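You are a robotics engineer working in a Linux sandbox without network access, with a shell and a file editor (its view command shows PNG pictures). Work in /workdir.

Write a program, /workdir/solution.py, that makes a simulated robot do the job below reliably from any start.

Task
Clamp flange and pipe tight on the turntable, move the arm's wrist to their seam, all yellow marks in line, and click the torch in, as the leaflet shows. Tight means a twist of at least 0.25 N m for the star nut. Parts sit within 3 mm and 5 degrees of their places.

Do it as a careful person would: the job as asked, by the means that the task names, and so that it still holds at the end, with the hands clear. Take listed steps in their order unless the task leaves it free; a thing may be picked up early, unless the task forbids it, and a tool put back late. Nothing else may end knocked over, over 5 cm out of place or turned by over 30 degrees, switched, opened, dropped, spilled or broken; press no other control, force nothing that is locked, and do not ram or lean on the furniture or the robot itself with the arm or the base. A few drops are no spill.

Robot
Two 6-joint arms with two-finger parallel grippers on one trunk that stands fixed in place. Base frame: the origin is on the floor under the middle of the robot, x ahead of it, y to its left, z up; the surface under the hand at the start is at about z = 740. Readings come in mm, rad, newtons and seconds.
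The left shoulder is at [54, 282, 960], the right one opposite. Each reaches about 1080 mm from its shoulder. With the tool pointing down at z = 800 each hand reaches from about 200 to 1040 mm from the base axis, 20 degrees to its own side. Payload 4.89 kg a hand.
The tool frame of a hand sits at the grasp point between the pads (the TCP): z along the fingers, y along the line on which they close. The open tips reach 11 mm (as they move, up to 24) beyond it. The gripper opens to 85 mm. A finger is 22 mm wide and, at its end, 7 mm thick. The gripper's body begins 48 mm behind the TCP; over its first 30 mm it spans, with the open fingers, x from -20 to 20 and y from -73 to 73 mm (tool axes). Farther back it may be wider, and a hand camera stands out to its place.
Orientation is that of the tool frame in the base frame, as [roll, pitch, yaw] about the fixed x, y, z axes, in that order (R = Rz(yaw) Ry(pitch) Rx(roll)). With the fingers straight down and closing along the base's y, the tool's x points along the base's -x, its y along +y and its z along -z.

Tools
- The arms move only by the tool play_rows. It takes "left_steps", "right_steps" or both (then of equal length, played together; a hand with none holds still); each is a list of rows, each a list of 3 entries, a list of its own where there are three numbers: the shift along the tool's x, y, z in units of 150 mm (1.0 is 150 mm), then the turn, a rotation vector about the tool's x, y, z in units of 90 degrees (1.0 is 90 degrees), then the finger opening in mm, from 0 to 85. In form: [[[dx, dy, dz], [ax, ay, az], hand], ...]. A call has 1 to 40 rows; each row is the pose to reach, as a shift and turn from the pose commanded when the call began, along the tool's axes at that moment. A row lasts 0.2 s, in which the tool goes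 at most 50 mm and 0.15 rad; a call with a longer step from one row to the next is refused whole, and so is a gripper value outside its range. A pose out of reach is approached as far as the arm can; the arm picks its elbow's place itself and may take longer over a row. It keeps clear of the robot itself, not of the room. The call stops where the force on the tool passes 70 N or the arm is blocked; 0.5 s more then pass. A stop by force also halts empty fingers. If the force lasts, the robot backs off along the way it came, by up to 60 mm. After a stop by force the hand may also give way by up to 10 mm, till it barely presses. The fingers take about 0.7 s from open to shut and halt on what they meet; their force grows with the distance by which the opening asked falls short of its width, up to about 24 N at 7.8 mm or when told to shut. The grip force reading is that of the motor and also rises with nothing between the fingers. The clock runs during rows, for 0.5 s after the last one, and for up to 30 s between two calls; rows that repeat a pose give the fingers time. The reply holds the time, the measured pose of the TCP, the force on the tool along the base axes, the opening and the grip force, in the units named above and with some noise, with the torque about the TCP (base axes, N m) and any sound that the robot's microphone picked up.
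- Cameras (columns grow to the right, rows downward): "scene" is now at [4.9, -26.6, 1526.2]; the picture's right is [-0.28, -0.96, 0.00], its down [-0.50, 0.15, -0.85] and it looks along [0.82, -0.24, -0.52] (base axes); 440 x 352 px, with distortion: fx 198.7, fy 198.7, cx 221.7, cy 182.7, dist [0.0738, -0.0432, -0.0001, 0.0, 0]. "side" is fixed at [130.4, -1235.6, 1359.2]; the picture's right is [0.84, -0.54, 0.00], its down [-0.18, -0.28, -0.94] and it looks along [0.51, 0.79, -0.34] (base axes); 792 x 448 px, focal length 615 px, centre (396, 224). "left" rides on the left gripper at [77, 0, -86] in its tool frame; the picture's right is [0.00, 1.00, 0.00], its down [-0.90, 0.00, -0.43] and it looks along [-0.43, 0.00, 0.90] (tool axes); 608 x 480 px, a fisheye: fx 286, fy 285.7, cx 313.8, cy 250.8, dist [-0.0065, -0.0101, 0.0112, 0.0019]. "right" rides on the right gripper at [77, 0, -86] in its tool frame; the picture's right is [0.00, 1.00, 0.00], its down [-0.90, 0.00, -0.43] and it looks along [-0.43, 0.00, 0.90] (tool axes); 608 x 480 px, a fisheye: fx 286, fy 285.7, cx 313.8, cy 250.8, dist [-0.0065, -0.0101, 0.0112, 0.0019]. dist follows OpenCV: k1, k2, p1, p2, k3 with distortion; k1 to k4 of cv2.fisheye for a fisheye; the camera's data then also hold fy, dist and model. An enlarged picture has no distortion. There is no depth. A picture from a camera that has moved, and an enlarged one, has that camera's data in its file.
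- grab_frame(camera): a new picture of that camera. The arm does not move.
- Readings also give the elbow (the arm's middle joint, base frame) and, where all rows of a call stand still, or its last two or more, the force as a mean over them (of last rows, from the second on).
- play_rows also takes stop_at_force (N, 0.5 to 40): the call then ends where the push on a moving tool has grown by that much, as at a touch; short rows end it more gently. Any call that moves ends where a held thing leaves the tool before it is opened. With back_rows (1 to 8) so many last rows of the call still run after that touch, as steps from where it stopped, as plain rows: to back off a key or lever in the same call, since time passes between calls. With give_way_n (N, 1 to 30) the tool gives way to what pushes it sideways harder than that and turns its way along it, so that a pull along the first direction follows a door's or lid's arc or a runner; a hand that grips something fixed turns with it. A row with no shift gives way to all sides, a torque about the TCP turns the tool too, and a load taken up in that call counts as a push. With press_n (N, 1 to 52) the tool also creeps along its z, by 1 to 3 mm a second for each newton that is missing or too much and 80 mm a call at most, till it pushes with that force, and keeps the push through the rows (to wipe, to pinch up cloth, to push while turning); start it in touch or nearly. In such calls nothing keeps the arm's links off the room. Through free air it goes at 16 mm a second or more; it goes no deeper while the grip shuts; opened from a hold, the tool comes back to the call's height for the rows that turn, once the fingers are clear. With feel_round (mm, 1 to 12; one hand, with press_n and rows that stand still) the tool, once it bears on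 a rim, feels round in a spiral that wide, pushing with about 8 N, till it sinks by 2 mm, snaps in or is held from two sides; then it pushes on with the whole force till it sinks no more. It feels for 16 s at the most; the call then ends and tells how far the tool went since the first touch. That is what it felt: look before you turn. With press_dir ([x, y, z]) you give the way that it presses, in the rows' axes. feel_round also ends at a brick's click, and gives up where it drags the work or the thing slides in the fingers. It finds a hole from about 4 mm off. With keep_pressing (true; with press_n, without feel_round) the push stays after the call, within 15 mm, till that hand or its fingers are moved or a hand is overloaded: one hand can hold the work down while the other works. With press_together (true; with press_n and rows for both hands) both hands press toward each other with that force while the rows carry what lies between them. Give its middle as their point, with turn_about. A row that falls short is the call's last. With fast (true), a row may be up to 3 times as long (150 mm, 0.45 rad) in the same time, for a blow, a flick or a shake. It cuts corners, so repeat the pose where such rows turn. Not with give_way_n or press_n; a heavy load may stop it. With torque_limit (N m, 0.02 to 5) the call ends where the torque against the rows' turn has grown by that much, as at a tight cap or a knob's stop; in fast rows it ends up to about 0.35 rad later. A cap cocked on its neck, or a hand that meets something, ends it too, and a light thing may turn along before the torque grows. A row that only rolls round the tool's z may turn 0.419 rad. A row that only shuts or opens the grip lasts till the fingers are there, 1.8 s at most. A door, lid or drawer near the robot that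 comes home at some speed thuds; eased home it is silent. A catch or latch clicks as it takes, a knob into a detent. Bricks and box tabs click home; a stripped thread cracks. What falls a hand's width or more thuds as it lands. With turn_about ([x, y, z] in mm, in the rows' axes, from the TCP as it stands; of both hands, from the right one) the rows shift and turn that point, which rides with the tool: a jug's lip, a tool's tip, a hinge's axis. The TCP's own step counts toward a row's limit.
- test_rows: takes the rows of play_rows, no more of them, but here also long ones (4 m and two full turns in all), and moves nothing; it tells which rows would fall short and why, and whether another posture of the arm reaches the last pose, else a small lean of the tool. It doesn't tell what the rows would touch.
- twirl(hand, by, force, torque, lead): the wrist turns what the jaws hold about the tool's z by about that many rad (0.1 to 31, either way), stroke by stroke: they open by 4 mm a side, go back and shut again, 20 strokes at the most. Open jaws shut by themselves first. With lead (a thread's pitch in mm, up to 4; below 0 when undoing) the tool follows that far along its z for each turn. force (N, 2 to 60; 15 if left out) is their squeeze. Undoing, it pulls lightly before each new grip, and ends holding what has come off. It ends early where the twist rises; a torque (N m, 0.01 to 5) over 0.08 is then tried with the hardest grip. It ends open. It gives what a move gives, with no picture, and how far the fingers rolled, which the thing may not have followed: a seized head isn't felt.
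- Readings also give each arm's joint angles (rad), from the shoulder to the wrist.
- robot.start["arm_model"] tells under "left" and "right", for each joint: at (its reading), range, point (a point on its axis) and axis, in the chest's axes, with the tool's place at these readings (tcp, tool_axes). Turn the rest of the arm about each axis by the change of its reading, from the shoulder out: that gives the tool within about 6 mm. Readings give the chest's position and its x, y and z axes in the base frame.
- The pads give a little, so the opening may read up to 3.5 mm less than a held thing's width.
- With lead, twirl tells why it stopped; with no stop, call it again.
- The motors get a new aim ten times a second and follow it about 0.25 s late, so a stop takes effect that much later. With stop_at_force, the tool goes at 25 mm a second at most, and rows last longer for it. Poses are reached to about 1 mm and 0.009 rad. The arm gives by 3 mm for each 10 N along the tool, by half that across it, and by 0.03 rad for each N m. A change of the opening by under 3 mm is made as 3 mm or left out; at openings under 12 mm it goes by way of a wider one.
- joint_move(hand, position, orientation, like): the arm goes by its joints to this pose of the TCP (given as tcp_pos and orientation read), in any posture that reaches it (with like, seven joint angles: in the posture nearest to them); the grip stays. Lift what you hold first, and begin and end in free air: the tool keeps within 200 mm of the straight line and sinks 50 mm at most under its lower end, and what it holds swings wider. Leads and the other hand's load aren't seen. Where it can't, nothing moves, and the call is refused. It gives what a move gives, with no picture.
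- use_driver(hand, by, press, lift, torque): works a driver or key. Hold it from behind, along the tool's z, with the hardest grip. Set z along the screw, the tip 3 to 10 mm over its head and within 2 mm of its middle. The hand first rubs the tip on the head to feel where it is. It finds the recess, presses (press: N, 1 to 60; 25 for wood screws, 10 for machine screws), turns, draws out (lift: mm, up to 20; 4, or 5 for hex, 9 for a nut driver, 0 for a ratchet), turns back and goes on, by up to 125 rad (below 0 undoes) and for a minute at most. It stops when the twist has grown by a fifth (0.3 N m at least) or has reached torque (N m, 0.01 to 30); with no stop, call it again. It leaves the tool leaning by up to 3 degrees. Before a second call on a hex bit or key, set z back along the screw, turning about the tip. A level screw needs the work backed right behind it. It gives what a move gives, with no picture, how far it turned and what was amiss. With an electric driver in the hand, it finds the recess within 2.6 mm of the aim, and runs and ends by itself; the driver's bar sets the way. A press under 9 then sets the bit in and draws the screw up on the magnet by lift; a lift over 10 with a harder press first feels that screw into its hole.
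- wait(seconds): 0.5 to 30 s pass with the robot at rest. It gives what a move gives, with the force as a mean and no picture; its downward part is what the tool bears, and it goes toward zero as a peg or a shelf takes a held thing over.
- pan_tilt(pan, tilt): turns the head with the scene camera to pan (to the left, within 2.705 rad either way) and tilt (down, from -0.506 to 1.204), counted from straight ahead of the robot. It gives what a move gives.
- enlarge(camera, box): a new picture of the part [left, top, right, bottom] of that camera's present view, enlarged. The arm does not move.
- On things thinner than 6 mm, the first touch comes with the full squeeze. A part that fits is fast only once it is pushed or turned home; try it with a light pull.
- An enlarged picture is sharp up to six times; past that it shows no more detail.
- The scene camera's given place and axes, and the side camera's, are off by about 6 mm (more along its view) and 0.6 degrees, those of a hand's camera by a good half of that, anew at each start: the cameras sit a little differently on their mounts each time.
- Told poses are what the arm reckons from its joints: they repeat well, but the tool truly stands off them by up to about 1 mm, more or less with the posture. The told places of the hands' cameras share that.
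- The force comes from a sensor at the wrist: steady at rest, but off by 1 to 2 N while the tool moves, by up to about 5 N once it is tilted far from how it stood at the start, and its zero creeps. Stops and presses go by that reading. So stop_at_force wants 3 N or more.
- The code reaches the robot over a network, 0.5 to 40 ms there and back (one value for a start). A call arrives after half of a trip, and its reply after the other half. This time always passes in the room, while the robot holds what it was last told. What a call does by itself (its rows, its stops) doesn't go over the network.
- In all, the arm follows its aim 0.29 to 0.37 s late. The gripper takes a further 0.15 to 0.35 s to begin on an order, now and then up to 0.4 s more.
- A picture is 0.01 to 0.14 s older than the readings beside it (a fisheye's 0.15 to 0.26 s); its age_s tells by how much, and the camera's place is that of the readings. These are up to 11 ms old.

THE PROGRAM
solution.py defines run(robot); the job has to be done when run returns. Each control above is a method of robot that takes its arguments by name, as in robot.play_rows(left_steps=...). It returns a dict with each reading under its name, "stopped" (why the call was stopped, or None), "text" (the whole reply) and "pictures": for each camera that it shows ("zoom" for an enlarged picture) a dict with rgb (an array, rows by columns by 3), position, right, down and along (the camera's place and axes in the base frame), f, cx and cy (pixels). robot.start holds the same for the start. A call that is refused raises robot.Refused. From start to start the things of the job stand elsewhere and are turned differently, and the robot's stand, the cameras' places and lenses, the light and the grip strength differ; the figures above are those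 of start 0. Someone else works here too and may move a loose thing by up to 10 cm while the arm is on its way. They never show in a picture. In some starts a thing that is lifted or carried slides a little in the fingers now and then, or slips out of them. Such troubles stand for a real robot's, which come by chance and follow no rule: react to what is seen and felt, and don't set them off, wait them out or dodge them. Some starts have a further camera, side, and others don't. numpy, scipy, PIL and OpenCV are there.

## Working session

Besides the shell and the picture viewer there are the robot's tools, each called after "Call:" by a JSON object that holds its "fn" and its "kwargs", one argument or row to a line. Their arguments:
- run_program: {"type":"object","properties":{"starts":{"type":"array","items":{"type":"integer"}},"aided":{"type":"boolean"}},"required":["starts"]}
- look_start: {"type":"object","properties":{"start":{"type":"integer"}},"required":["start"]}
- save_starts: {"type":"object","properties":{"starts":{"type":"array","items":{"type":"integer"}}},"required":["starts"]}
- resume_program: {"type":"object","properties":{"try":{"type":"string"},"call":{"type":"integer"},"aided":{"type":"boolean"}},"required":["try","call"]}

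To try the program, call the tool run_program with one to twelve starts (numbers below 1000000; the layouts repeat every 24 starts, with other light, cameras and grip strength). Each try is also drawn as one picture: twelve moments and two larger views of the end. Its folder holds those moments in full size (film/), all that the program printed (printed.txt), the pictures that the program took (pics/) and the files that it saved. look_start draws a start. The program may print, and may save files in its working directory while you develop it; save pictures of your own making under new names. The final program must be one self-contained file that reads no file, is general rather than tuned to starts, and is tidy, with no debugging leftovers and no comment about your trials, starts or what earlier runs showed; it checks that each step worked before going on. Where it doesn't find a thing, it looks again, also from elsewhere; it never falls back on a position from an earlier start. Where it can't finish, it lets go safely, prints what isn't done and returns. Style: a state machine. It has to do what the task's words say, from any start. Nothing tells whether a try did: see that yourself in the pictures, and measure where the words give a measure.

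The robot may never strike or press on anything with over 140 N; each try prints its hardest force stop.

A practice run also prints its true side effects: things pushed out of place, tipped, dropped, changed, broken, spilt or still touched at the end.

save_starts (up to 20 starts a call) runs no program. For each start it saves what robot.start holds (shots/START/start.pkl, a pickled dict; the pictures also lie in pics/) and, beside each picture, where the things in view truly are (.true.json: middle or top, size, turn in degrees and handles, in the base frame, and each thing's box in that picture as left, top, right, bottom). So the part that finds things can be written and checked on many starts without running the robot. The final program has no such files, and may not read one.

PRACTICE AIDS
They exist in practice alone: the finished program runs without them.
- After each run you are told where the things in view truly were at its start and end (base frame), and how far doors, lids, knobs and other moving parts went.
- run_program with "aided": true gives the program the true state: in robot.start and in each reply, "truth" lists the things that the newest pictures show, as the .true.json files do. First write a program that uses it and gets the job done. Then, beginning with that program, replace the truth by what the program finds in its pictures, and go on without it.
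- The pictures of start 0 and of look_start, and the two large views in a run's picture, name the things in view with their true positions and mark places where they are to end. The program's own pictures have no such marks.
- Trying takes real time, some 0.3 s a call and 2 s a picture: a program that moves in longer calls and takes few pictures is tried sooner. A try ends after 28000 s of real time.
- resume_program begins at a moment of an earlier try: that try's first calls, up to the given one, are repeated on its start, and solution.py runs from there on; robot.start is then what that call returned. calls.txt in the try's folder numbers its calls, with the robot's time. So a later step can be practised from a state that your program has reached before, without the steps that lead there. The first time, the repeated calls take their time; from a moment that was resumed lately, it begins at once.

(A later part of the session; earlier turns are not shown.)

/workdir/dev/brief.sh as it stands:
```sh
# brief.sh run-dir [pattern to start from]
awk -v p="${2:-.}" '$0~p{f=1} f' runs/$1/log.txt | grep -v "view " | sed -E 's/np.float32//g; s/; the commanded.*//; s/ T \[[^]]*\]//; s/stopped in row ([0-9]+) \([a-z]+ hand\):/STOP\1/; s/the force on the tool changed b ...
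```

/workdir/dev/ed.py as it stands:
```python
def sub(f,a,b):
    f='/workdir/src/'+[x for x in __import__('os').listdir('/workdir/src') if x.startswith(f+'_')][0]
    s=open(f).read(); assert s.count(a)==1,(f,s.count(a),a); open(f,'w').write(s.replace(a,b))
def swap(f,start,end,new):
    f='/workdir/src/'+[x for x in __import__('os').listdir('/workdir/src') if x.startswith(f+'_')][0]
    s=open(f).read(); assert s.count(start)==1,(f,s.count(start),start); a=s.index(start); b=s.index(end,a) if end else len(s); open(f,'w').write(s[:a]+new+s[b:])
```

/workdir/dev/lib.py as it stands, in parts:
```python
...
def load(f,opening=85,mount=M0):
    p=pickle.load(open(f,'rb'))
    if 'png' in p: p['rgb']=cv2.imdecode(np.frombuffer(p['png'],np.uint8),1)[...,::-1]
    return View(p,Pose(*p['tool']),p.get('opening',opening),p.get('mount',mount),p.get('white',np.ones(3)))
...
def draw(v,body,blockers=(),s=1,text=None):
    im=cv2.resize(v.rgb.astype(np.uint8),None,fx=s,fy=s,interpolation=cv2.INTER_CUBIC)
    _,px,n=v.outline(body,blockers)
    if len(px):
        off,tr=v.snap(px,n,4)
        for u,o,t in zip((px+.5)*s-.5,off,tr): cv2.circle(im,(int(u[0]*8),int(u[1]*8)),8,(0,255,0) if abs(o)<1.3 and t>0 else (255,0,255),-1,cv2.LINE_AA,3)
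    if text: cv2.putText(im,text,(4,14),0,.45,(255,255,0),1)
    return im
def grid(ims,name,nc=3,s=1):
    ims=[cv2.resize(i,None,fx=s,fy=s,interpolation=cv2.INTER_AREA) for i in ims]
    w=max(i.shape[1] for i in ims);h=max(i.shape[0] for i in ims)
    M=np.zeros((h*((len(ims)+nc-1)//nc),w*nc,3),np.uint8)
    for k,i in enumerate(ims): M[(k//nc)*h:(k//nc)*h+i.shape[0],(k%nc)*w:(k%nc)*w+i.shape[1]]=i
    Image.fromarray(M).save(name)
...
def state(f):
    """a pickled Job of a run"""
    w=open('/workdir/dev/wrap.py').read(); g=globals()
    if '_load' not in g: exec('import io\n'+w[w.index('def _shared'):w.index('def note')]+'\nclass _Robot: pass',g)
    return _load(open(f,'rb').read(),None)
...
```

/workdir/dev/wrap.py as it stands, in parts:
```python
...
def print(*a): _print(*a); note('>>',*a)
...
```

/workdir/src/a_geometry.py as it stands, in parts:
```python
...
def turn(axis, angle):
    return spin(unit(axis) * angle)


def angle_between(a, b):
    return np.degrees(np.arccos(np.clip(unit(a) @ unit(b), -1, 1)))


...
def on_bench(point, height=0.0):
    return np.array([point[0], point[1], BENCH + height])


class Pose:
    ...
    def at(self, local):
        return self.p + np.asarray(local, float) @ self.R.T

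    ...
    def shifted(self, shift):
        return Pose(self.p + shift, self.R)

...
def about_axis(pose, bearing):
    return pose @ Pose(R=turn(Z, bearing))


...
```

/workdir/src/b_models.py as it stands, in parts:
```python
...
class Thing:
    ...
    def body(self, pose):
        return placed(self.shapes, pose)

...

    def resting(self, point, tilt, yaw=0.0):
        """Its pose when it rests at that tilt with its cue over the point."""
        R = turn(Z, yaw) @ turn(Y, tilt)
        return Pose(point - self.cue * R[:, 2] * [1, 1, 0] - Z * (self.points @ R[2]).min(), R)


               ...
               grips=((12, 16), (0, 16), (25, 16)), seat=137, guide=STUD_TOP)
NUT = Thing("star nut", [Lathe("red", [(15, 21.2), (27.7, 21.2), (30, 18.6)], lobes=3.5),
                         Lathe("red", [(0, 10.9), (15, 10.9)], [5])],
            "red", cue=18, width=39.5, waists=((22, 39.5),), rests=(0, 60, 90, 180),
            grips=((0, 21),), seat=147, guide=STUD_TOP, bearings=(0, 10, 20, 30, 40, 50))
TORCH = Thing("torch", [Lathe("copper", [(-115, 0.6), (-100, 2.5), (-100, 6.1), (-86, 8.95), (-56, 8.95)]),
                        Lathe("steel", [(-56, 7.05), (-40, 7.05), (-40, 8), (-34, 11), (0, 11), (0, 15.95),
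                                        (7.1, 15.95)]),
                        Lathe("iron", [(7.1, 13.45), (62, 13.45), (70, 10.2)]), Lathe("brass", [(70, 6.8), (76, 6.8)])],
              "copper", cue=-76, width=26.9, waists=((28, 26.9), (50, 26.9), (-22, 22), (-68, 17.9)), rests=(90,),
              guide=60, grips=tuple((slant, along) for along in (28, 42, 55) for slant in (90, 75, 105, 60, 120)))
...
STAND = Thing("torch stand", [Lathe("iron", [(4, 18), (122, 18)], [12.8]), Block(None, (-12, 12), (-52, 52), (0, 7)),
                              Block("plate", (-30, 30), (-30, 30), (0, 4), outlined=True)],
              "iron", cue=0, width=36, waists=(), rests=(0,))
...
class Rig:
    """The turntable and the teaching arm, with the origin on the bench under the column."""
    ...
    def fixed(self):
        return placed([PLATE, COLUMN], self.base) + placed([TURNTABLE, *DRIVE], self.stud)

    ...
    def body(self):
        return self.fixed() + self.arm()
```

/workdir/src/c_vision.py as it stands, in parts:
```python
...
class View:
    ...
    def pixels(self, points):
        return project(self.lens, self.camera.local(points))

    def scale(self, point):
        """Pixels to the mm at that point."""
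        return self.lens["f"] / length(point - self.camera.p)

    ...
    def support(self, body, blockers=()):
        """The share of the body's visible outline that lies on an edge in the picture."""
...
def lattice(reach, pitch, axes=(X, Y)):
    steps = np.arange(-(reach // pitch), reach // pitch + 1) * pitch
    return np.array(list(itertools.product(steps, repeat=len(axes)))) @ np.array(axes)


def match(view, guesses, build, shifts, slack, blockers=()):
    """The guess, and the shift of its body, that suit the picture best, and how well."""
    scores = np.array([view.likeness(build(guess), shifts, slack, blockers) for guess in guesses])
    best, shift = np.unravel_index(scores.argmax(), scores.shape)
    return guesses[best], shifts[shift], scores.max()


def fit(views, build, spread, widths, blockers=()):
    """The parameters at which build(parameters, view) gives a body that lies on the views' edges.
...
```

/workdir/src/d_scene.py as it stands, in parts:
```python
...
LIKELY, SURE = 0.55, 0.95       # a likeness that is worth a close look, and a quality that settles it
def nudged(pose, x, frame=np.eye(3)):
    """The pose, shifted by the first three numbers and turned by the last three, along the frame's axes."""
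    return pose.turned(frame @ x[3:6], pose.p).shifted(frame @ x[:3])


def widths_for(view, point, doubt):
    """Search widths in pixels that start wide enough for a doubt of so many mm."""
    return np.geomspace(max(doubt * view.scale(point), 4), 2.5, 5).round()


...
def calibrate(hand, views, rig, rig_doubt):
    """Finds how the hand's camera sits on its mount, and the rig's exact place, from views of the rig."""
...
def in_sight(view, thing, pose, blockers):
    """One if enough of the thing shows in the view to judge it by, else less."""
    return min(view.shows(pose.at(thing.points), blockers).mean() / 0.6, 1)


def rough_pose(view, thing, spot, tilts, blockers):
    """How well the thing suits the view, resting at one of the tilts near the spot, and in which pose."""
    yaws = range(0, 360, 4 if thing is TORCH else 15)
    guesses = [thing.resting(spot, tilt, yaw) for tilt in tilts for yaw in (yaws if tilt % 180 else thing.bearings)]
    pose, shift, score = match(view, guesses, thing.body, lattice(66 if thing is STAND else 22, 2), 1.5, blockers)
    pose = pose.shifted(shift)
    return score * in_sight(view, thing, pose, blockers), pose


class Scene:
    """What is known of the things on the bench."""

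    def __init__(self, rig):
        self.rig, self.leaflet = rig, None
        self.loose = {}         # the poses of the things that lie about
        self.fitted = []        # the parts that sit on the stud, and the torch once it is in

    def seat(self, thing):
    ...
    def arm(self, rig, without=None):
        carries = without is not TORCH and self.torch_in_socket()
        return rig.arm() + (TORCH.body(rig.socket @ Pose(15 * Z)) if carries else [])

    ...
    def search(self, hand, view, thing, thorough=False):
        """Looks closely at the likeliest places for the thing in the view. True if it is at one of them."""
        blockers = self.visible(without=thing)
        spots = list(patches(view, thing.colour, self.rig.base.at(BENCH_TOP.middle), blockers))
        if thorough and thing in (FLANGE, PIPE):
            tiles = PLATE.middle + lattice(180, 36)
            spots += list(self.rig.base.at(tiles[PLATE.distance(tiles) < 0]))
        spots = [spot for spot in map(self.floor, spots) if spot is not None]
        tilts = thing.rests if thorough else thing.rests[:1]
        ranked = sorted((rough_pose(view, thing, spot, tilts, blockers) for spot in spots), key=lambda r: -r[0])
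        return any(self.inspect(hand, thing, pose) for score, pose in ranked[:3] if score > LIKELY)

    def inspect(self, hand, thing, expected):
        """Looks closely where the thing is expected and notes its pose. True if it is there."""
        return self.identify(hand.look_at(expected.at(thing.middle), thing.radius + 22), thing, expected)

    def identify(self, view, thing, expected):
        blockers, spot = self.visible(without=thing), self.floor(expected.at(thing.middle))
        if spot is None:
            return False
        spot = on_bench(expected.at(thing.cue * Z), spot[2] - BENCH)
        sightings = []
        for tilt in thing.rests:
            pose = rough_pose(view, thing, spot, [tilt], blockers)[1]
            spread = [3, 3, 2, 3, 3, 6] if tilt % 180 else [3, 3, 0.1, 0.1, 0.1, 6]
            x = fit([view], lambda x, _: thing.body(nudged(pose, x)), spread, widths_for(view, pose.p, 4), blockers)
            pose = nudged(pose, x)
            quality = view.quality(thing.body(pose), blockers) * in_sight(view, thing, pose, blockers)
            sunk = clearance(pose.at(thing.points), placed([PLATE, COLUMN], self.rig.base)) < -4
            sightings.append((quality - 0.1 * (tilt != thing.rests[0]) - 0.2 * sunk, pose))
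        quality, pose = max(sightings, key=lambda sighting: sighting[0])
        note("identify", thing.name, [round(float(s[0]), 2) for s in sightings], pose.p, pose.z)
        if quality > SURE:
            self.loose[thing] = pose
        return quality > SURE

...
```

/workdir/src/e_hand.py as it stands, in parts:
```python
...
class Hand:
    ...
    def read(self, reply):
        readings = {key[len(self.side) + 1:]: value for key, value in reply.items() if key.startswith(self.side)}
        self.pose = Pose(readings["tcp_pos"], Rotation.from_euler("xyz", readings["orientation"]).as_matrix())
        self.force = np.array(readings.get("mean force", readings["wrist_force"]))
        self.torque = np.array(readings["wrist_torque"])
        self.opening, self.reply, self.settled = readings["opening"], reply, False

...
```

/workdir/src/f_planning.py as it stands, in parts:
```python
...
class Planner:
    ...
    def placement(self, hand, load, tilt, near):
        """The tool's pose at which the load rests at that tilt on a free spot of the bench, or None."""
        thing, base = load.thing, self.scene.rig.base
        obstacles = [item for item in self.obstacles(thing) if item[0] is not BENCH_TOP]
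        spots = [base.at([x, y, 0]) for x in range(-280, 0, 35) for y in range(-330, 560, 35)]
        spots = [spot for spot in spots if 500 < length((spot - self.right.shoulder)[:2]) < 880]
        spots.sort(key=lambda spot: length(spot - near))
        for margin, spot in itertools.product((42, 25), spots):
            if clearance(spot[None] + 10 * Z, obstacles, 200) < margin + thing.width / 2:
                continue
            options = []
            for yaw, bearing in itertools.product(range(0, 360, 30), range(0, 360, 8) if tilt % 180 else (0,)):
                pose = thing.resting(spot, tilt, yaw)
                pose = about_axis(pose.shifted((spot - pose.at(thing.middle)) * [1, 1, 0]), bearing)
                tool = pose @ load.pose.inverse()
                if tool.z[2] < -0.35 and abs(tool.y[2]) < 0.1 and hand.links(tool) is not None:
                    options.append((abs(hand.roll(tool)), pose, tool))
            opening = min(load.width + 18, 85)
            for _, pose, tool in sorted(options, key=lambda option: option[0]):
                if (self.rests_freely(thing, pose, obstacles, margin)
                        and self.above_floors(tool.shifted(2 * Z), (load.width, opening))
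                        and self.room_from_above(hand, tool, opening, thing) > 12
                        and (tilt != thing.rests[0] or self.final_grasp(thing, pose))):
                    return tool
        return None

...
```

```bash
cd /workdir && bash dev/brief.sh 018_start32 "turn_joint" | head -130
```

```text
== turn_joint wrist call 150
151  404.4 r [ 807.  -363.   202.4] z [0.06, 0.28, -0.96] q6 40 F [-1.5  0.8  0.8] op 38.1 
152  407.4 r [ 810.6 -346.3  144.1] z [0.06, 0.28, -0.96] q6 42 F [-0.9 -0.4  0.9] op 38.1 
153  408.9 r [ 810.7 -344.   143.9] z [0.06, 0.28, -0.96] q6 41 F [0.1 3.3 0.7] op 18.5 
154  410.2 r [ 809.8 -345.3  139.2] z [-0.04, 0.39, -0.92] q6 40 F [-1.5  3.2  5.2] op 17.2 
155  411.8 r [ 806.5 -341.   127.9] z [-0.13, 0.47, -0.87] q6 38 F [-1.3  3.2  1.5] op 14.7 heard: click
156  412.8 r [ 807.  -342.2  129.1] z [-0.11, 0.45, -0.88] q6 38 F [ 0.8  3.4 -2.7] op 14.7 
157  414.5 r [ 807.1 -342.1  129. ] z [-0.11, 0.45, -0.88] q6 38 F [-0.4  0.3  0.8] op 38.5 
158  415.7 r [ 813.6 -370.7  189.3] z [-0.11, 0.46, -0.88] q6 36 F [-0.7  0.1  0.8] op 38.5 
159  416.8 r [ 813.8 -370.6  189. ] z [-0.11, 0.46, -0.88] q6 36 F [-0.9  0.3  0.8] op 38.5 
joints [93.4 42.  38.2] [ 0.  -0.   0.1] 0.32
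joints [93.2 38.3 15.7] [ 0.2 -0.1 -0.1] 0.66
161  424.1 r [ 710.9 -179.7  300. ] z [0.42, -0.0, -0.91] q6 10 F [-0.1 -0.1 -1.2] op 85.1 
162  425.2 r [ 710.9 -179.6  300. ] z [0.42, -0.0, -0.91] q6 10 F [-0.3 -0.3 -1. ] op 85.1 
joints [92.9 38.7 40.6] [ 0.1 -0.1  0.2] 0.66
joints [92.9 38.5 15.2] [ 0.2 -0.   0.2] 0.67
== next_step wrist call 163
== turn_joint wrist call 163
164  431.6 r [ 806.  -371.5  190.4] z [-0.04, 0.41, -0.91] q6 40 F [-0.5 -0.6  1.5] op 38.5 
165  434.7 r [ 804.  -347.   135.1] z [-0.04, 0.41, -0.91] q6 42 F [0.2 0.3 1.9] op 38.5 
166  436.1 r [ 803.2 -345.8  134.2] z [-0.05, 0.41, -0.91] q6 42 F [-0.7  1.9  1.7] op 19.6 
167  437.3 r [ 801.3 -344.8  131.4] z [-0.11, 0.48, -0.87] q6 40 F [-1.3  1.   4.7] op 18.7 
168  438.4 r [ 801.  -344.6  131. ] z [-0.12, 0.49, -0.86] q6 40 F [-1.3  1.   4.2] op 18.5 
169  439.4 r [ 800.7 -344.4  130.1] z [-0.13, 0.5, -0.85] q6 40 F [-1.7  0.4  3.7] op 18.0 
170  440.4 r [ 800.6 -344.2  129.8] z [-0.13, 0.51, -0.85] q6 39 F [-3.  -1.1  4.6] op 17.6 
171  441.4 r [ 801.9 -345.9  129.7] z [-0.09, 0.46, -0.89] q6 41 F [-2.3 -1.3  1.3] op 17.2 
172  442.7 r [ 802.3 -345.9  132. ] z [-0.09, 0.46, -0.89] q6 41 F [-0.9 -0.5  0.2] op 38.1 heard: click
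173  443.9 r [ 807.4 -372.7  187.4] z [-0.08, 0.46, -0.88] q6 39 F [-0.4 -0.3  0.9] op 38.1 
174  444.9 r [ 807.4 -372.7  187.4] z [-0.08, 0.46, -0.88] q6 39 F [-0.4  0.   1. ] op 38.1 
joints [95.7 30.  42. ] [ 0.2 -0.  -0.1] 0.51
joints [95.7 29.5 14.9] [ 0.4  0.  -0.2] 0.66
176  452.1 r [ 710.9 -179.8  302.5] z [0.42, 0.0, -0.91] q6 10 F [ 0.1 -0.2 -1.1] op 85.1 
177  453.1 r [ 710.6 -179.5  302.2] z [0.42, 0.0, -0.91] q6 10 F [ 0.2  0.2 -0.5] op 85.1 
joints [95.2 30.1 42. ] [ 0.1 -0.1  0.3] 0.65
joints [95.2 30.5 36.8] [ 0.1 -0.1  0.3] 0.61
== next_step wrist call 178
== turn_joint wrist call 178
179  460.0 r [ 792.5 -371.1  188.8] z [-0.0, 0.43, -0.9] q6 46 F [-0.6 -0.3  1.4] op 38.1 
180  463.0 r [ 791.6 -345.5  134.6] z [-0.0, 0.43, -0.9] q6 48 F [-0.7  0.3  1.3] op 38.1 
181  464.4 r [ 791.3 -344.4  134.2] z [-0.0, 0.43, -0.9] q6 48 F [-0.3  1.9  1.6] op 19.1 
182  465.7 r [ 790.2 -343.   132.2] z [-0.05, 0.49, -0.87] q6 47 F [-1.1 -0.1  3.8] op 19.1 
183  466.7 r [ 790.4 -343.1  131.8] z [-0.06, 0.5, -0.86] q6 47 F [-1.3  0.5  3.6] op 18.7 
184  467.8 r [ 790.  -342.4  130.5] z [-0.07, 0.51, -0.86] q6 46 F [-1.5  0.2  3.6] op 18.0 
185  468.8 r [ 789.5 -341.9  129. ] z [-0.07, 0.53, -0.85] q6 46 F [ 0.4 -0.2  1.9] op 16.7 
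186  469.8 r [ 791.  -344.2  129.5] z [-0.03, 0.47, -0.88] q6 48 F [-0.6  0.3 -6.1] op 16.5 
187  471.4 r [ 791.1 -344.2  129.6] z [-0.03, 0.47, -0.88] q6 48 F [-1.2  0.1  1. ] op 38.1 
188  472.7 r [ 793.1 -372.1  188.5] z [-0.03, 0.46, -0.89] q6 45 F [-0.4  0.   1. ] op 38.1 
189  473.7 r [ 793. -372.  188.] z [-0.03, 0.46, -0.88] q6 45 F [-0.6 -0.4  1.2] op 38.1 
joints [98.9 27.9 42.3] [-0. -0.  0.] 0.41
joints [98.8 22.5 14.9] [ 0.4  0.1 -0. ] 0.7
191  481.4 r [ 709.2 -179.7  299.7] z [0.42, -0.0, -0.91] q6 10 F [-0.5  0.7 -1.7] op 85.1 
192  482.4 r [ 709.3 -179.8  299.8] z [0.42, 0.0, -0.91] q6 10 F [-0.4  0.4 -1.4] op 85.1 
joints [98.5 22.8 41.2] [ 0.  -0.1  0.2] 0.63
joints [98.5 22.9 27.8] [ 0.1 -0.1  0.2] 0.59
== next_step wrist call 193
== turn_joint wrist call 193
194  489.1 r [ 785.3 -373.5  189.5] z [0.03, 0.42, -0.91] q6 50 F [-0.8 -0.6  1. ] op 38.1 
195  492.1 r [ 786.2 -348.4  134.5] z [0.03, 0.42, -0.91] q6 53 F [-1.1 -0.1  0.8] op 38.1 
196  493.5 r [ 786.  -348.   133.7] z [0.03, 0.42, -0.91] q6 52 F [-1.6  1.   1.2] op 18.7 heard: click
197  494.8 r [ 785.3 -346.5  132.5] z [-0.02, 0.5, -0.87] q6 51 F [-2.6 -0.1  4.3] op 19.6 
198  495.8 r [ 784.9 -345.7  131.9] z [-0.03, 0.51, -0.86] q6 50 F [-1.2 -0.6  3.7] op 19.1 
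199  496.8 r [ 785.  -344.9  129.9] z [-0.04, 0.52, -0.85] q6 50 F [0.7 0.5 4. ] op 17.6 
200  497.9 r [ 784.6 -344.6  129. ] z [-0.05, 0.53, -0.85] q6 50 F [2.8 1.5 4.9] op 17.2 
201  498.9 r [ 786.  -346.8  129.5] z [-0.01, 0.47, -0.88] q6 51 F [2.3 0.9 0.7] op 16.7 
202  500.1 r [ 785.8 -347.3  131.8] z [0.0, 0.47, -0.88] q6 51 F [-0.   0.4 -0.7] op 38.5 
203  501.4 r [ 785.1 -376.   187.1] z [0.0, 0.47, -0.88] q6 49 F [-0.7  0.2  0.9] op 38.5 
204  502.4 r [ 785.2 -375.7  187.2] z [0.0, 0.47, -0.88] q6 49 F [-0.3  0.3  0.7] op 38.5 
joints [101.9  15.2  40.5] [ 0.  -0.1 -0.1] 0.57
joints [101.9  14.7  14.5] [ 0.2 -0.  -0.2] 0.69
206  509.7 r [ 708.3 -179.1  301.2] z [0.43, -0.0, -0.9] q6 10 F [-0.1  0.6 -0.7] op 84.7 
207  510.8 r [ 708.5 -179.1  301.7] z [0.43, -0.0, -0.9] q6 10 F [-0.  -0.  -0.7] op 84.7 
joints [101.6  15.2  42.6] [ 0.1 -0.   0.3] 0.61
joints [-6.6 57.   0. ] [ 0.1 -0.1  0.1] 0.41
== next_step wrist call 208
== turn_joint wrist call 208
209  517.0 r [ 776.  -375.1  190.1] z [0.06, 0.43, -0.9] q6 54 F [-0.2 -0.1  0.3] op 38.1 
210  520.1 r [ 780.2 -349.   136. ] z [0.06, 0.43, -0.9] q6 57 F [-0.4 -0.3  0.1] op 38.1 
211  521.3 r [ 784.  -344.5  136.4] z [0.05, 0.44, -0.9] q6 56 F [9.7 7.3 1.1] op 19.1 
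212  522.5 r [ 782.9 -342.6  135.3] z [0.03, 0.49, -0.87] q6 55 F [14.4 10.8  4.6] op 20.9 
213  523.5 r [ 782.8 -342.5  134.9] z [0.02, 0.5, -0.86] q6 54 F [13.6 10.8  5.3] op 21.1 
214  524.6 r [ 782.4 -342.3  134.6] z [0.01, 0.52, -0.86] q6 54 F [14.6 11.3  7.3] op 21.1 
215  525.6 r [ 782.3 -341.6  133.5] z [0.01, 0.53, -0.85] q6 54 F [14.8 11.2  7.8] op 21.1 
216  526.6 r [ 783.4 -343.5  134.8] z [0.04, 0.47, -0.88] q6 56 F [15.7 10.7  1.1] op 20.5 
217  528.3 r [ 783.1 -343.9  135. ] z [0.04, 0.47, -0.88] q6 56 F [0.1 0.7 0.1] op 38.5 
218  529.5 r [ 773.1 -379.4  184.9] z [0.04, 0.47, -0.88] q6 55 F [-0.5 -0.7  0.4] op 38.5 
219  530.6 r [ 773.4 -379.8  184.4] z [0.04, 0.47, -0.88] q6 55 F [-0.9 -0.4  0.9] op 38.5 
joints [101.   14.9  40. ] [-0. -0.  0.] 0.59
joints [100.9  14.7  16.4] [ 0.2  0.  -0.1] 0.73
221  538.3 r [ 708.7 -179.8  299.6] z [0.42, -0.0, -0.91] q6 10 F [-0.4  0.2 -0.3] op 84.7 
222  539.3 r [ 708.8 -180.   299.5] z [0.42, -0.0, -0.91] q6 10 F [-0.3  0.2 -0.7] op 84.7 
joints [100.5  15.4  40.7] [ 0.1 -0.   0.3] 0.59
joints [-8.5 54.   0. ] [ 0.1 -0.1  0.2] 0.47
== next_step wrist call 223
== turn_joint wrist call 223
224  545.4 r [ 773.6 -370.6  190. ] z [0.07, 0.4, -0.91] q6 56 F [-0.6  0.3  1. ] op 37.6 
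225  548.5 r [ 778.  -346.   135.4] z [0.07, 0.4, -0.91] q6 59 F [-0.8 -0.2  0.4] op 37.6 
226  549.9 r [ 782.1 -341.2  135.9] z [0.07, 0.4, -0.91] q6 58 F [8.8 6.6 1. ] op 18.7 
227  551.1 r [ 781.  -339.3  133.4] z [0.03, 0.49, -0.87] q6 56 F [12.3 10.7  5.3] op 20.9 
228  552.1 r [ 781.2 -338.9  132.7] z [0.02, 0.5, -0.86] q6 56 F [13.1 10.6  5.3] op 21.1 
229  553.2 r [ 780.8 -338.   131.1] z [0.02, 0.52, -0.85] q6 56 F [14.1 11.   4.7] op 20.9 
230  554.2 r [ 780.5 -337.7  129.6] z [0.01, 0.53, -0.85] q6 55 F [13.1 10.7  4. ] op 20.9 
231  555.2 r [ 781.8 -340.1  132.2] z [0.04, 0.46, -0.89] q6 57 F [17.7 11.5  0.7] op 20.0 
232  557.3 r [ 781.7 -339.4  131. ] z [0.04, 0.46, -0.89] q6 56 F [-0.7 -0.3  0.8] op 38.1 
233  558.5 r [ 770.6 -376.7  186.2] z [0.05, 0.47, -0.88] q6 56 F [-0.1 -0.6  0.2] op 38.1 
!! mishap the right hand didn't get through: None
== recover wrist call 233
234  559.8 r [ 770.7 -376.8  186. ] z [0.05, 0.47, -0.88] q6 56 F [-0.1 -0.4  0.5] op 58.1 
235  562.0 r [ 768.3 -395.9  221.6] z [0.05, 0.47, -0.88] q6 55 F [ 0.3 -0.3 -0.1] op 58.1 
236  563.0 r [ 768.3 -395.7  221.5] z [0.05, 0.47, -0.88] q6 55 F [-0.1  0.   0.1] op 58.1 
joints [100.1  14.5  44.1] [-0.  -0.   0.4] 0.54
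joints [100.   14.6  20. ] [0.3 0.1 0.2] 0.66
238  570.4 r [ 710.4 -180.2  300.5] z [0.42, 0.0, -0.91] q6 10 F [-0.5  0.1 -1. ] op 85.1 
239  571.4 r [ 710.4 -180.3  300.4] z [0.42, 0.0, -0.91] q6 10 F [-0.4  0.2 -0.8] op 85.1 
joints [99.6 15.1 46. ] [ 0.  -0.   0.2] 0.63
joints [99.6 15.  18.6] [ 0.3 -0.   0.2] 0.7
== next_step wrist call 240
== turn_joint wrist call 240
241  577.9 r [ 765.2 -353.1  212.2] z [0.24, 0.07, -0.97] q6 63 F [-0.5  0.1 -0.6] op 38.5 
242  580.9 r [ 779.7 -348.5  153.5] z [0.23, 0.07, -0.97] q6 64 F [-0.3 -0.2 -0.2] op 38.5 
243  582.3 r [ 779.9 -348.3  153.5] z [0.23, 0.07, -0.97] q6 64 F [0.7 0.2 0.1] op 15.6 
244  584.5 r [ 777.2 -342.8  137.1] z [0.09, 0.39, -0.92] q6 60 F [-0.5  0.5  3.5] op 15.6 heard: click
245  585.9 r [ 776.  -340.   131.9] z [0.04, 0.49, -0.87] q6 58 F [-1.5  0.8  4.2] op 15.6 heard: click
246  586.7 r [ 776.2 -340.7  132.4] z [0.05, 0.48, -0.88] q6 59 F [0.2 0.8 2.2] op 15.6 
247  587.9 r [ 776.2 -340.6  132.4] z [0.06, 0.47, -0.88] q6 59 F [0.  0.1 1.2] op 38.1 
248  589.3 r [ 773.2 -368.9  185.3] z [0.05, 0.47, -0.88] q6 56 F [-0.1  0.4  0.7] op 38.1 
249  590.4 r [ 773.2 -368.8  185.3] z [0.05, 0.47, -0.88] q6 56 F [-0.1  0.   0.3] op 38.1 
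joints [99.8 14.8 45.6] [ 0.2  0.  -0.1] 0.74
joints [99.7 15.2 51. ] [ 0.2  0.  -0. ] 0.62
251  597.6 r [ 710.6 -180.2  301.1] z [0.42, -0.0, -0.91] q6 10 F [ 0.2  0.8 -1.5] op 85.1 
252  598.7 r [ 710.6 -180.3  301. ] z [0.42, -0.0, -0.91] q6 10 F [ 0.2  0.6 -1.4] op 85.1 
```

```bash
cd /workdir && head -40 runs/018_start32/log.txt | cut -c1-150; cat > dev/t36.py <<'E'
exec(open('/workdir/dev/lib.py').read())
import glob
f=sorted(glob.glob('runs/018_start32/s*_turn_joint.pkl'))[0]; job=state(f); rig=job.scene.rig; print(rig.angles)
ims=[]
for n,a in ((4,rig.angles),(160,[93.2,38.3,15.7]),(163,[92.9,38.7,40.6]),(163,[92.9,38.5,15.2]),(178,[95.2,30.1,42]),(178,[95.2,30.1,15])):
    v=load(f'runs/018_start32/v{n:03d}.pkl',mount=job.right.mount); v.calibrate(job.right.mount)
    ims.append(draw(v,Rig(rig.base,a).arm(),rig.fixed(),text=str(n)+str(a)))
grid(ims,'my/t36.png',3,s=.9)
E
python dev/t36.py
```

```text
  0    0.0 r [ 537.5 -158.1  373.6] z [0.0, 0.0, -1.0] q6 15 F [0. 0. 0.] T [0.0, 0.0, 0.0] op 85.1 
  0    0.0 l [507.8 237.4 427.2] z [-0.0, -0.0, -1.0] q6 -6 F [0. 0. 0.] T [0.0, 0.0, 0.0] op 85.1 
== survey None call 0
  1    2.0 l [499.6 450.3 380. ] z [-0.0, 0.0, -1.0] q6 -0 F [-0.8 -0.2  0.2] T [0.04, -0.1, 0.01] op 85.1 
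  2    4.3 r [ 649.5 -419.6  400.1] z [0.34, 0.0, -0.94] q6 0 F [-0.6  1.  -1.1] T [-0.12, -0.13, -0.07] op 85.1 
  3    5.3 r [ 649.7 -420.1  399.9] z [0.34, -0.0, -0.94] q6 0 F [-0.4  0.4 -1.1] T [0.0, -0.07, -0.01] op 85.1 
       view 4 look right
       view 5 look_at right
identify torch stand [1.25] [ 924.1 -464.2  740. ] [ 0. -0.  1.]
  6   12.8 r [820.4 -57.4 269.7] z [0.31, 0.15, -0.94] q6 -60 F [0.2 0.2 0.2] T [-0.04, 0.05, -0.03] op 85.1 
  7   13.8 r [820.5 -57.5 269.6] z [0.31, 0.15, -0.94] q6 -60 F [-0.1  0.6 -0.1] T [-0.12, 0.01, -0.06] op 85.1 
       view 8 look right
       view 9 look_at right
 10   16.4 r [820.4 -57.7 269.3] z [0.31, 0.15, -0.94] q6 -0 F [-0.2  0.7 -1. ] T [-0.09, -0.04, -0.05] op 85.1 
 11   17.4 r [820.5 -57.7 269.3] z [0.31, 0.15, -0.94] q6 -0 F [-0.1  0.8 -1. ] T [-0.11, -0.07, -0.07] op 85.1 
       view 12 look right
       view 13 look_at right
 14   20.0 r [820.5 -57.9 269.5] z [0.31, 0.15, -0.94] q6 60 F [-0.6  0.8 -0.7] T [-0.11, -0.06, -0.06] op 85.1 
 15   21.0 r [820.5 -57.9 269.5] z [0.31, 0.15, -0.94] q6 60 F [-0.5  0.9 -0.6] T [-0.11, -0.04, -0.05] op 85.1 
       view 16 look right
       view 17 look_at right
calibrated right [2.85, -2.43, -0.01, 0.12, 0.19, -0.18] [969.68, -239.27, 740.02] [1.0, 0.0016, 0.0]
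 18   25.3 r [ 499.  -449.4  379.7] z [0.01, 0.01, -1.0] q6 -0 F [ 0.6  0.5 -0.1] T [-0.08, 0.09, 0.01] op 85.1 
 19   27.4 l [688.9 240.2 390. ] z [0.34, 0.0, -0.94] q6 -5 F [-1.1 -1.1  1.7] T [0.16, -0.06, 0.03] op 85.1 
 20   28.4 l [688.7 240.7 389.8] z [0.34, 0.0, -0.94] q6 -5 F [-0.9 -0.8  1.4] T [0.07, -0.02, 0.02] op 85.1 
       view 21 look left
 22   30.5 l [817.8  -1.7 268.7] z [0.29, -0.16, -0.94] q6 -60 F [-1.2 -0.2  2.1] T [0.08, -0.06, 0.03] op 85.1 
 23   31.5 l [818.3  -1.2 269.2] z [0.3, -0.17, -0.94] q6 -60 F [-1.2 -0.7  1.6] T [0.16, -0.08, 0.07] op 85.1 
       view 24 look left
       view 25 look_at left
 26   34.1 l [818.3  -1.2 269.4] z [0.3, -0.17, -0.94] q6 0 F [-1.1 -0.9  1.9] T [0.17, -0.05, 0.08] op 85.1 
 27   35.1 l [818.3  -1.  269.1] z [0.3, -0.17, -0.94] q6 -0 F [-1.  -0.8  1.5] T [0.16, -0.06, 0.05] op 85.1 
       view 28 look left
       view 29 look_at left
 30   37.7 l [818.4  -0.9 269.1] z [0.3, -0.17, -0.94] q6 60 F [-0.7 -0.9  1.4] T [0.17, -0.02, 0.05] op 85.1 
 31   38.7 l [818.4  -0.8 269.1] z [0.3, -0.17, -0.94] q6 60 F [-0.8 -1.   1.4] T [0.17, -0.03, 0.07] op 85.1 
       view 32 look left
       view 33 look_at left
calibrated left [1.35, 1.95, -4.5, 0.36, 0.17, -0.08] [969.82, -239.43, 740.0] [1.0, 0.0003, 0.0]
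== take_stock None call 33
[90. 45. 30.]
```

View /workdir/my/t36.png

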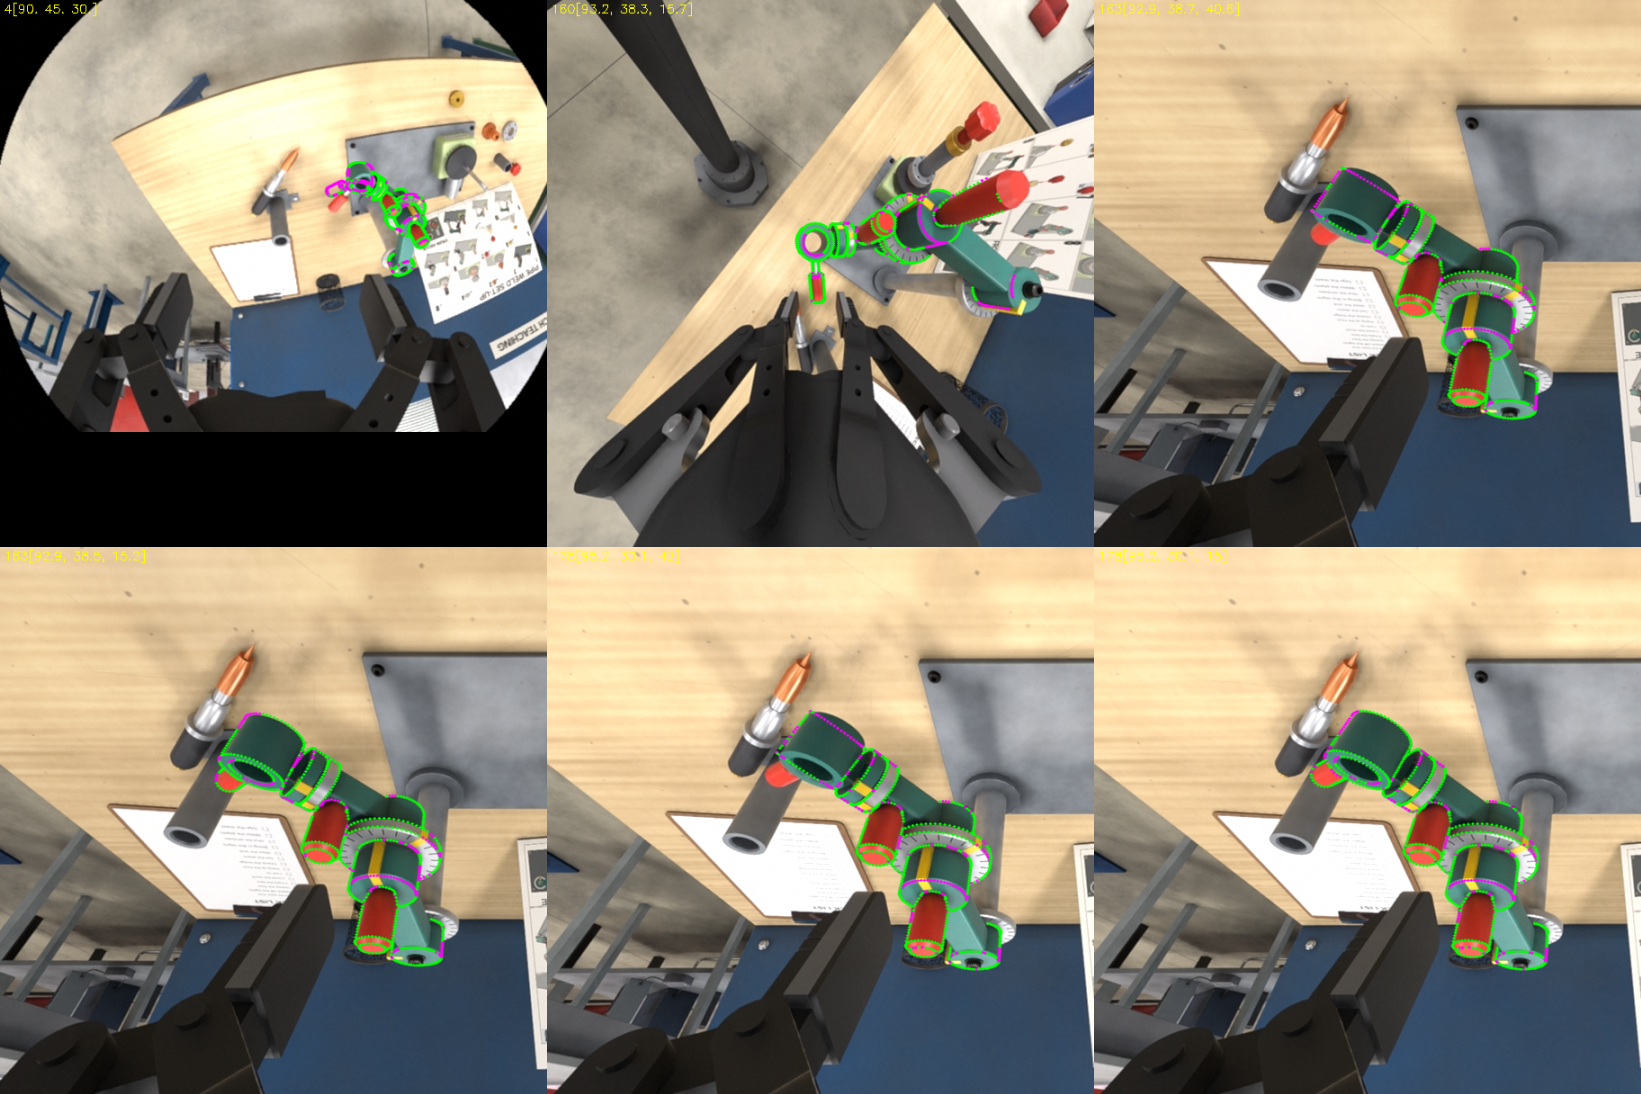

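```bash
cd /workdir && cat > dev/t35.py <<'E'
exec(open('/workdir/dev/lib.py').read())
vs=[load(f'runs/018_start17/v{n:03d}.pkl') for n in (164,169,174,178,216,212,194,198,205,223)]
res=[]
for tilt in (50,56,62,68):
  for yaw in (170,180,190):
    for b in (0,10,20,30,40,50):
        P=NUT.resting(on_bench([764,-17]),tilt,yaw); P=about_axis(P.shifted(np.array([764.5,-16,757.3])-P.at(NUT.middle)),b)
        x=fit(vs[:4],lambda x,_:NUT.body(nudged(P,x)),[2,2,2,5,5,5],(8,6,4,3))
        Q=nudged(P,x); res.append((np.mean([v.support(NUT.body(Q)) for v in vs]),Q,(tilt,yaw,b)))
res.sort(key=lambda r:-r[0])
for s,Q,k in res[:6]: print(k,round(s,2),Q.p,Q.z,angle_between(Q.z,Z),Q.at(NUT.middle),Q.at(NUT.points)[:,2].min(),[round(v.support(NUT.body(Q)),2) for v in vs])
Q=res[0][1]
def crop(v,im,s):
    c=(v.pixels(Q.at(NUT.middle)[None])[0]*s).astype(int); h=int(32*v.scale(Q.p)*s); return cv2.resize(im[c[1]-h:c[1]+h,c[0]-h:c[0]+h],(400,400))
grid([crop(v,draw(v,NUT.body(Q),s=3),3) for v in vs[:4]]+[crop(v,cv2.resize(v.rgb.astype(np.uint8),None,fx=3,fy=3,interpolation=cv2.INTER_CUBIC),3) for v in vs[:4]],'my/t35.png',4)
E
python dev/t35.py
```

```text
(50, 170, 20) 0.59 [776.44 -17.5  750.61] [-0.84  0.08  0.53] 57.90802924877059 [763.79 -16.23 758.58] 740.6202619153356 [0.62, 0.3, 0.79, 0.7, 0.58, 0.7, 0.67, 0.39, 0.62, 0.57]
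(62, 170, 30) 0.59 [776.44 -17.53 750.66] [-0.84  0.08  0.53] 58.025647060414336 [763.77 -16.26 758.61] 740.621977301735 [0.62, 0.27, 0.8, 0.71, 0.55, 0.72, 0.67, 0.38, 0.59, 0.57]
(56, 170, 40) 0.59 [776.4  -17.56 750.61] [-0.84  0.09  0.53] 57.89699441327626 [763.76 -16.27 758.58] 740.6207331955278 [0.63, 0.3, 0.79, 0.68, 0.55, 0.72, 0.67, 0.38, 0.58, 0.56]
(68, 170, 20) 0.59 [776.46 -17.52 750.75] [-0.85  0.08  0.53] 58.153492909455196 [763.78 -16.26 758.67] 740.6580510030583 [0.65, 0.28, 0.8, 0.7, 0.54, 0.68, 0.67, 0.37, 0.61, 0.56]
(56, 170, 20) 0.58 [776.43 -17.49 750.62] [-0.84  0.08  0.53] 57.95887384989681 [763.78 -16.23 758.57] 740.6041908656293 [0.62, 0.3, 0.79, 0.68, 0.56, 0.72, 0.65, 0.37, 0.6, 0.56]
(56, 170, 30) 0.58 [776.42 -17.54 750.63] [-0.84  0.09  0.53] 57.94885130668974 [763.77 -16.26 758.59] 740.6204799523888 [0.61, 0.27, 0.79, 0.69, 0.55, 0.72, 0.66, 0.39, 0.58, 0.57]
```

View /workdir/my/t35.png

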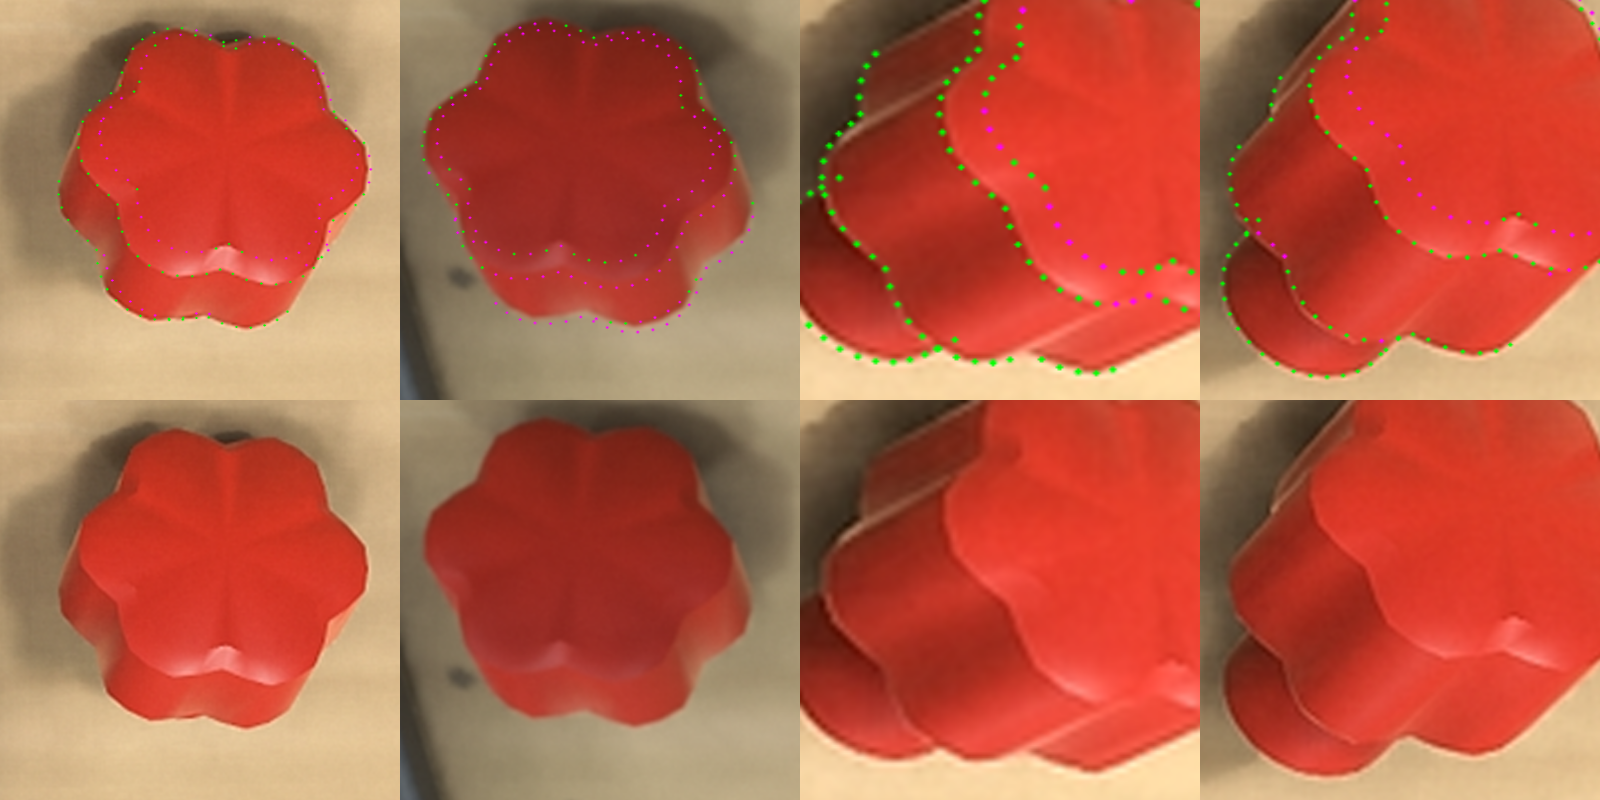

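```bash
cd /workdir && cat dev/ed.py && git status >/dev/null 2>&1; mkdir -p bak && cp -r src bak/src_018 && cat > /tmp/e1.py <<'E'
exec(open('/workdir/dev/ed.py').read())
sub('b','''    def resting(self, point, tilt, yaw=0.0):
        """Its pose when it rests at that tilt with its cue over the point."""
        R = turn(Z, yaw) @ turn(Y, tilt)
''','''    def resting(self, point, tilt, yaw=0.0, bearing=0.0):
        """Its pose when it rests at that tilt with its cue over the point."""
        R = turn(Z, yaw) @ turn(Y, tilt) @ turn(Z, bearing)
''')
sub('b','''[(15, 21.2), (27.7, 21.2), (30, 18.6)], lobes=3.5)''','''[(15, 21.2), (27.7, 21.2), (29, 19.5), (30, 14)], lobes=3.5)''')
swap('d','def rough_pose(','class Scene:','''def rough_rest(view, thing, spot, tilts, blockers):
    """How well the thing suits the view, resting near the spot: with its place, tilt, yaw and bearing."""
    yaws = range(0, 360, 4 if thing is TORCH else 15)
    guesses = [(tilt, yaw, bearing) for tilt in tilts for yaw in (yaws if tilt % 180 else (0,))
               for bearing in thing.bearings]
    angles, shift, score = match(view, guesses, lambda angles: thing.body(thing.resting(spot, *angles)),
                                 lattice(66 if thing is STAND else 22, 2), 1.5, blockers)
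    return score * in_sight(view, thing, thing.resting(spot + shift, *angles), blockers), spot + shift, np.array(angles)


''')
sub('d','''        ranked = sorted((rough_pose(view, thing, spot, tilts, blockers) for spot in spots), key=lambda r: -r[0])
        return any(self.inspect(hand, thing, pose) for score, pose in ranked[:3] if score > LIKELY)
''','''        ranked = sorted((rough_rest(view, thing, spot, tilts, blockers) for spot in spots), key=lambda r: -r[0])
        return any(self.inspect(hand, thing, thing.resting(point, *angles))
                   for score, point, angles in ranked[:3] if score > LIKELY)
''')
sub('d','''            pose = rough_pose(view, thing, spot, [tilt], blockers)[1]
            spread = [3, 3, 2, 3, 3, 6] if tilt % 180 else [3, 3, 0.1, 0.1, 0.1, 6]
            x = fit([view], lambda x, _: thing.body(nudged(pose, x)), spread, widths_for(view, pose.p, 4), blockers)
            pose = nudged(pose, x)
''','''            _, point, angles = rough_rest(view, thing, spot, [tilt], blockers)
            spread = [3, 3, 1, 3, 6, 6] if tilt % 180 else [3, 3, 0.1, 0.1, 0.1, 6]
            x = fit([view], lambda x, _: thing.body(thing.resting(point + x[:3], *angles + x[3:])), spread,
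                    widths_for(view, point, 4), blockers)
            pose = thing.resting(point + x[:3], *angles + x[3:])
''')
sub('f','''                pose = thing.resting(spot, tilt, yaw)
                pose = about_axis(pose.shifted((spot - pose.at(thing.middle)) * [1, 1, 0]), bearing)
''','''                pose = thing.resting(spot, tilt, yaw, bearing)
                pose = pose.shifted((spot - pose.at(thing.middle)) * [1, 1, 0])
''')
E
python /tmp/e1.py; cat > dev/t37.py <<'E'
exec(open('/workdir/dev/lib.py').read())
import time
job=state('runs/018_start17/s160_find.pkl')
for n in (164,169,174,178,216,212,194,198,205,223):
    t=time.time(); print(n,job.scene.identify(load(f'runs/018_start17/v{n:03d}.pkl'),NUT,Pose([764,-16,740])),round(time.time()-t,1))
for n,p in ((42,(925,205)),(137,(925,204)),(150,(779,64))):
    print(n,job.scene.identify(load(f'runs/018_start17/v{n:03d}.pkl'),NUT,Pose(on_bench(p))))
E
OMP_NUM_THREADS=1 python dev/t37.py
```

```text
def sub(f,a,b):
    f='/workdir/src/'+[x for x in __import__('os').listdir('/workdir/src') if x.startswith(f+'_')][0]
    s=open(f).read(); assert s.count(a)==1,(f,s.count(a),a); open(f,'w').write(s.replace(a,b))
def swap(f,start,end,new):
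    f='/workdir/src/'+[x for x in __import__('os').listdir('/workdir/src') if x.startswith(f+'_')][0]
    s=open(f).read(); assert s.count(start)==1,(f,s.count(start),start); a=s.index(start); b=s.index(end,a) if end else len(s); open(f,'w').write(s[:a]+new+s[b:])
identify star nut [0.82, 1.28, 0.78, 0.62] [777.19 -17.52 750.04] [-0.85  0.09  0.52]
164 True 2.5
identify star nut [0.9, 1.19, 0.68, 0.62] [776.36 -16.9  750.49] [-0.86  0.05  0.51]
169 True 2.7
identify star nut [0.72, 1.31, 0.76, 0.69] [776.79 -16.13 749.75] [-0.84  0.08  0.53]
174 True 2.6
identify star nut [0.83, 1.29, 0.72, 0.65] [776.8  -16.81 749.92] [-0.85  0.08  0.53]
178 True 2.7
identify star nut [0.83, 1.32, 0.71, 0.66] [777.05 -16.79 749.92] [-0.85  0.08  0.53]
216 True 2.6
identify star nut [0.74, 0.81, 0.77, 0.71] [769.48  -2.06 750.08] [-0.43 -0.74  0.51]
212 False 2.5
identify star nut [0.79, 1.3, 0.74, 0.67] [777.33 -16.18 749.83] [-0.85  0.08  0.53]
194 True 2.5
identify star nut [0.83, 1.32, 0.77, 0.66] [777.04 -17.33 749.91] [-0.85  0.08  0.53]
198 True 2.5
identify star nut [0.84, 1.25, 0.76, 0.63] [777.13 -18.02 750.09] [-0.85  0.11  0.52]
205 True 2.5
identify star nut [0.85, 1.27, 0.77, 0.62] [777.18 -17.95 750.09] [-0.85  0.11  0.52]
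223 True 2.5
identify star nut [1.46, 0.78, 0.72, 0.71] [925.13 205.56 740.  ] [ 0. -0.  1.]
42 True
identify star nut [1.32, 0.81, 0.61, 0.6] [924.55 203.92 739.99] [ 0. -0.  1.]
137 True
identify star nut [1.46, 0.73, 0.68, 0.66] [779.2   64.58 739.98] [0. 0. 1.]
150 True
```

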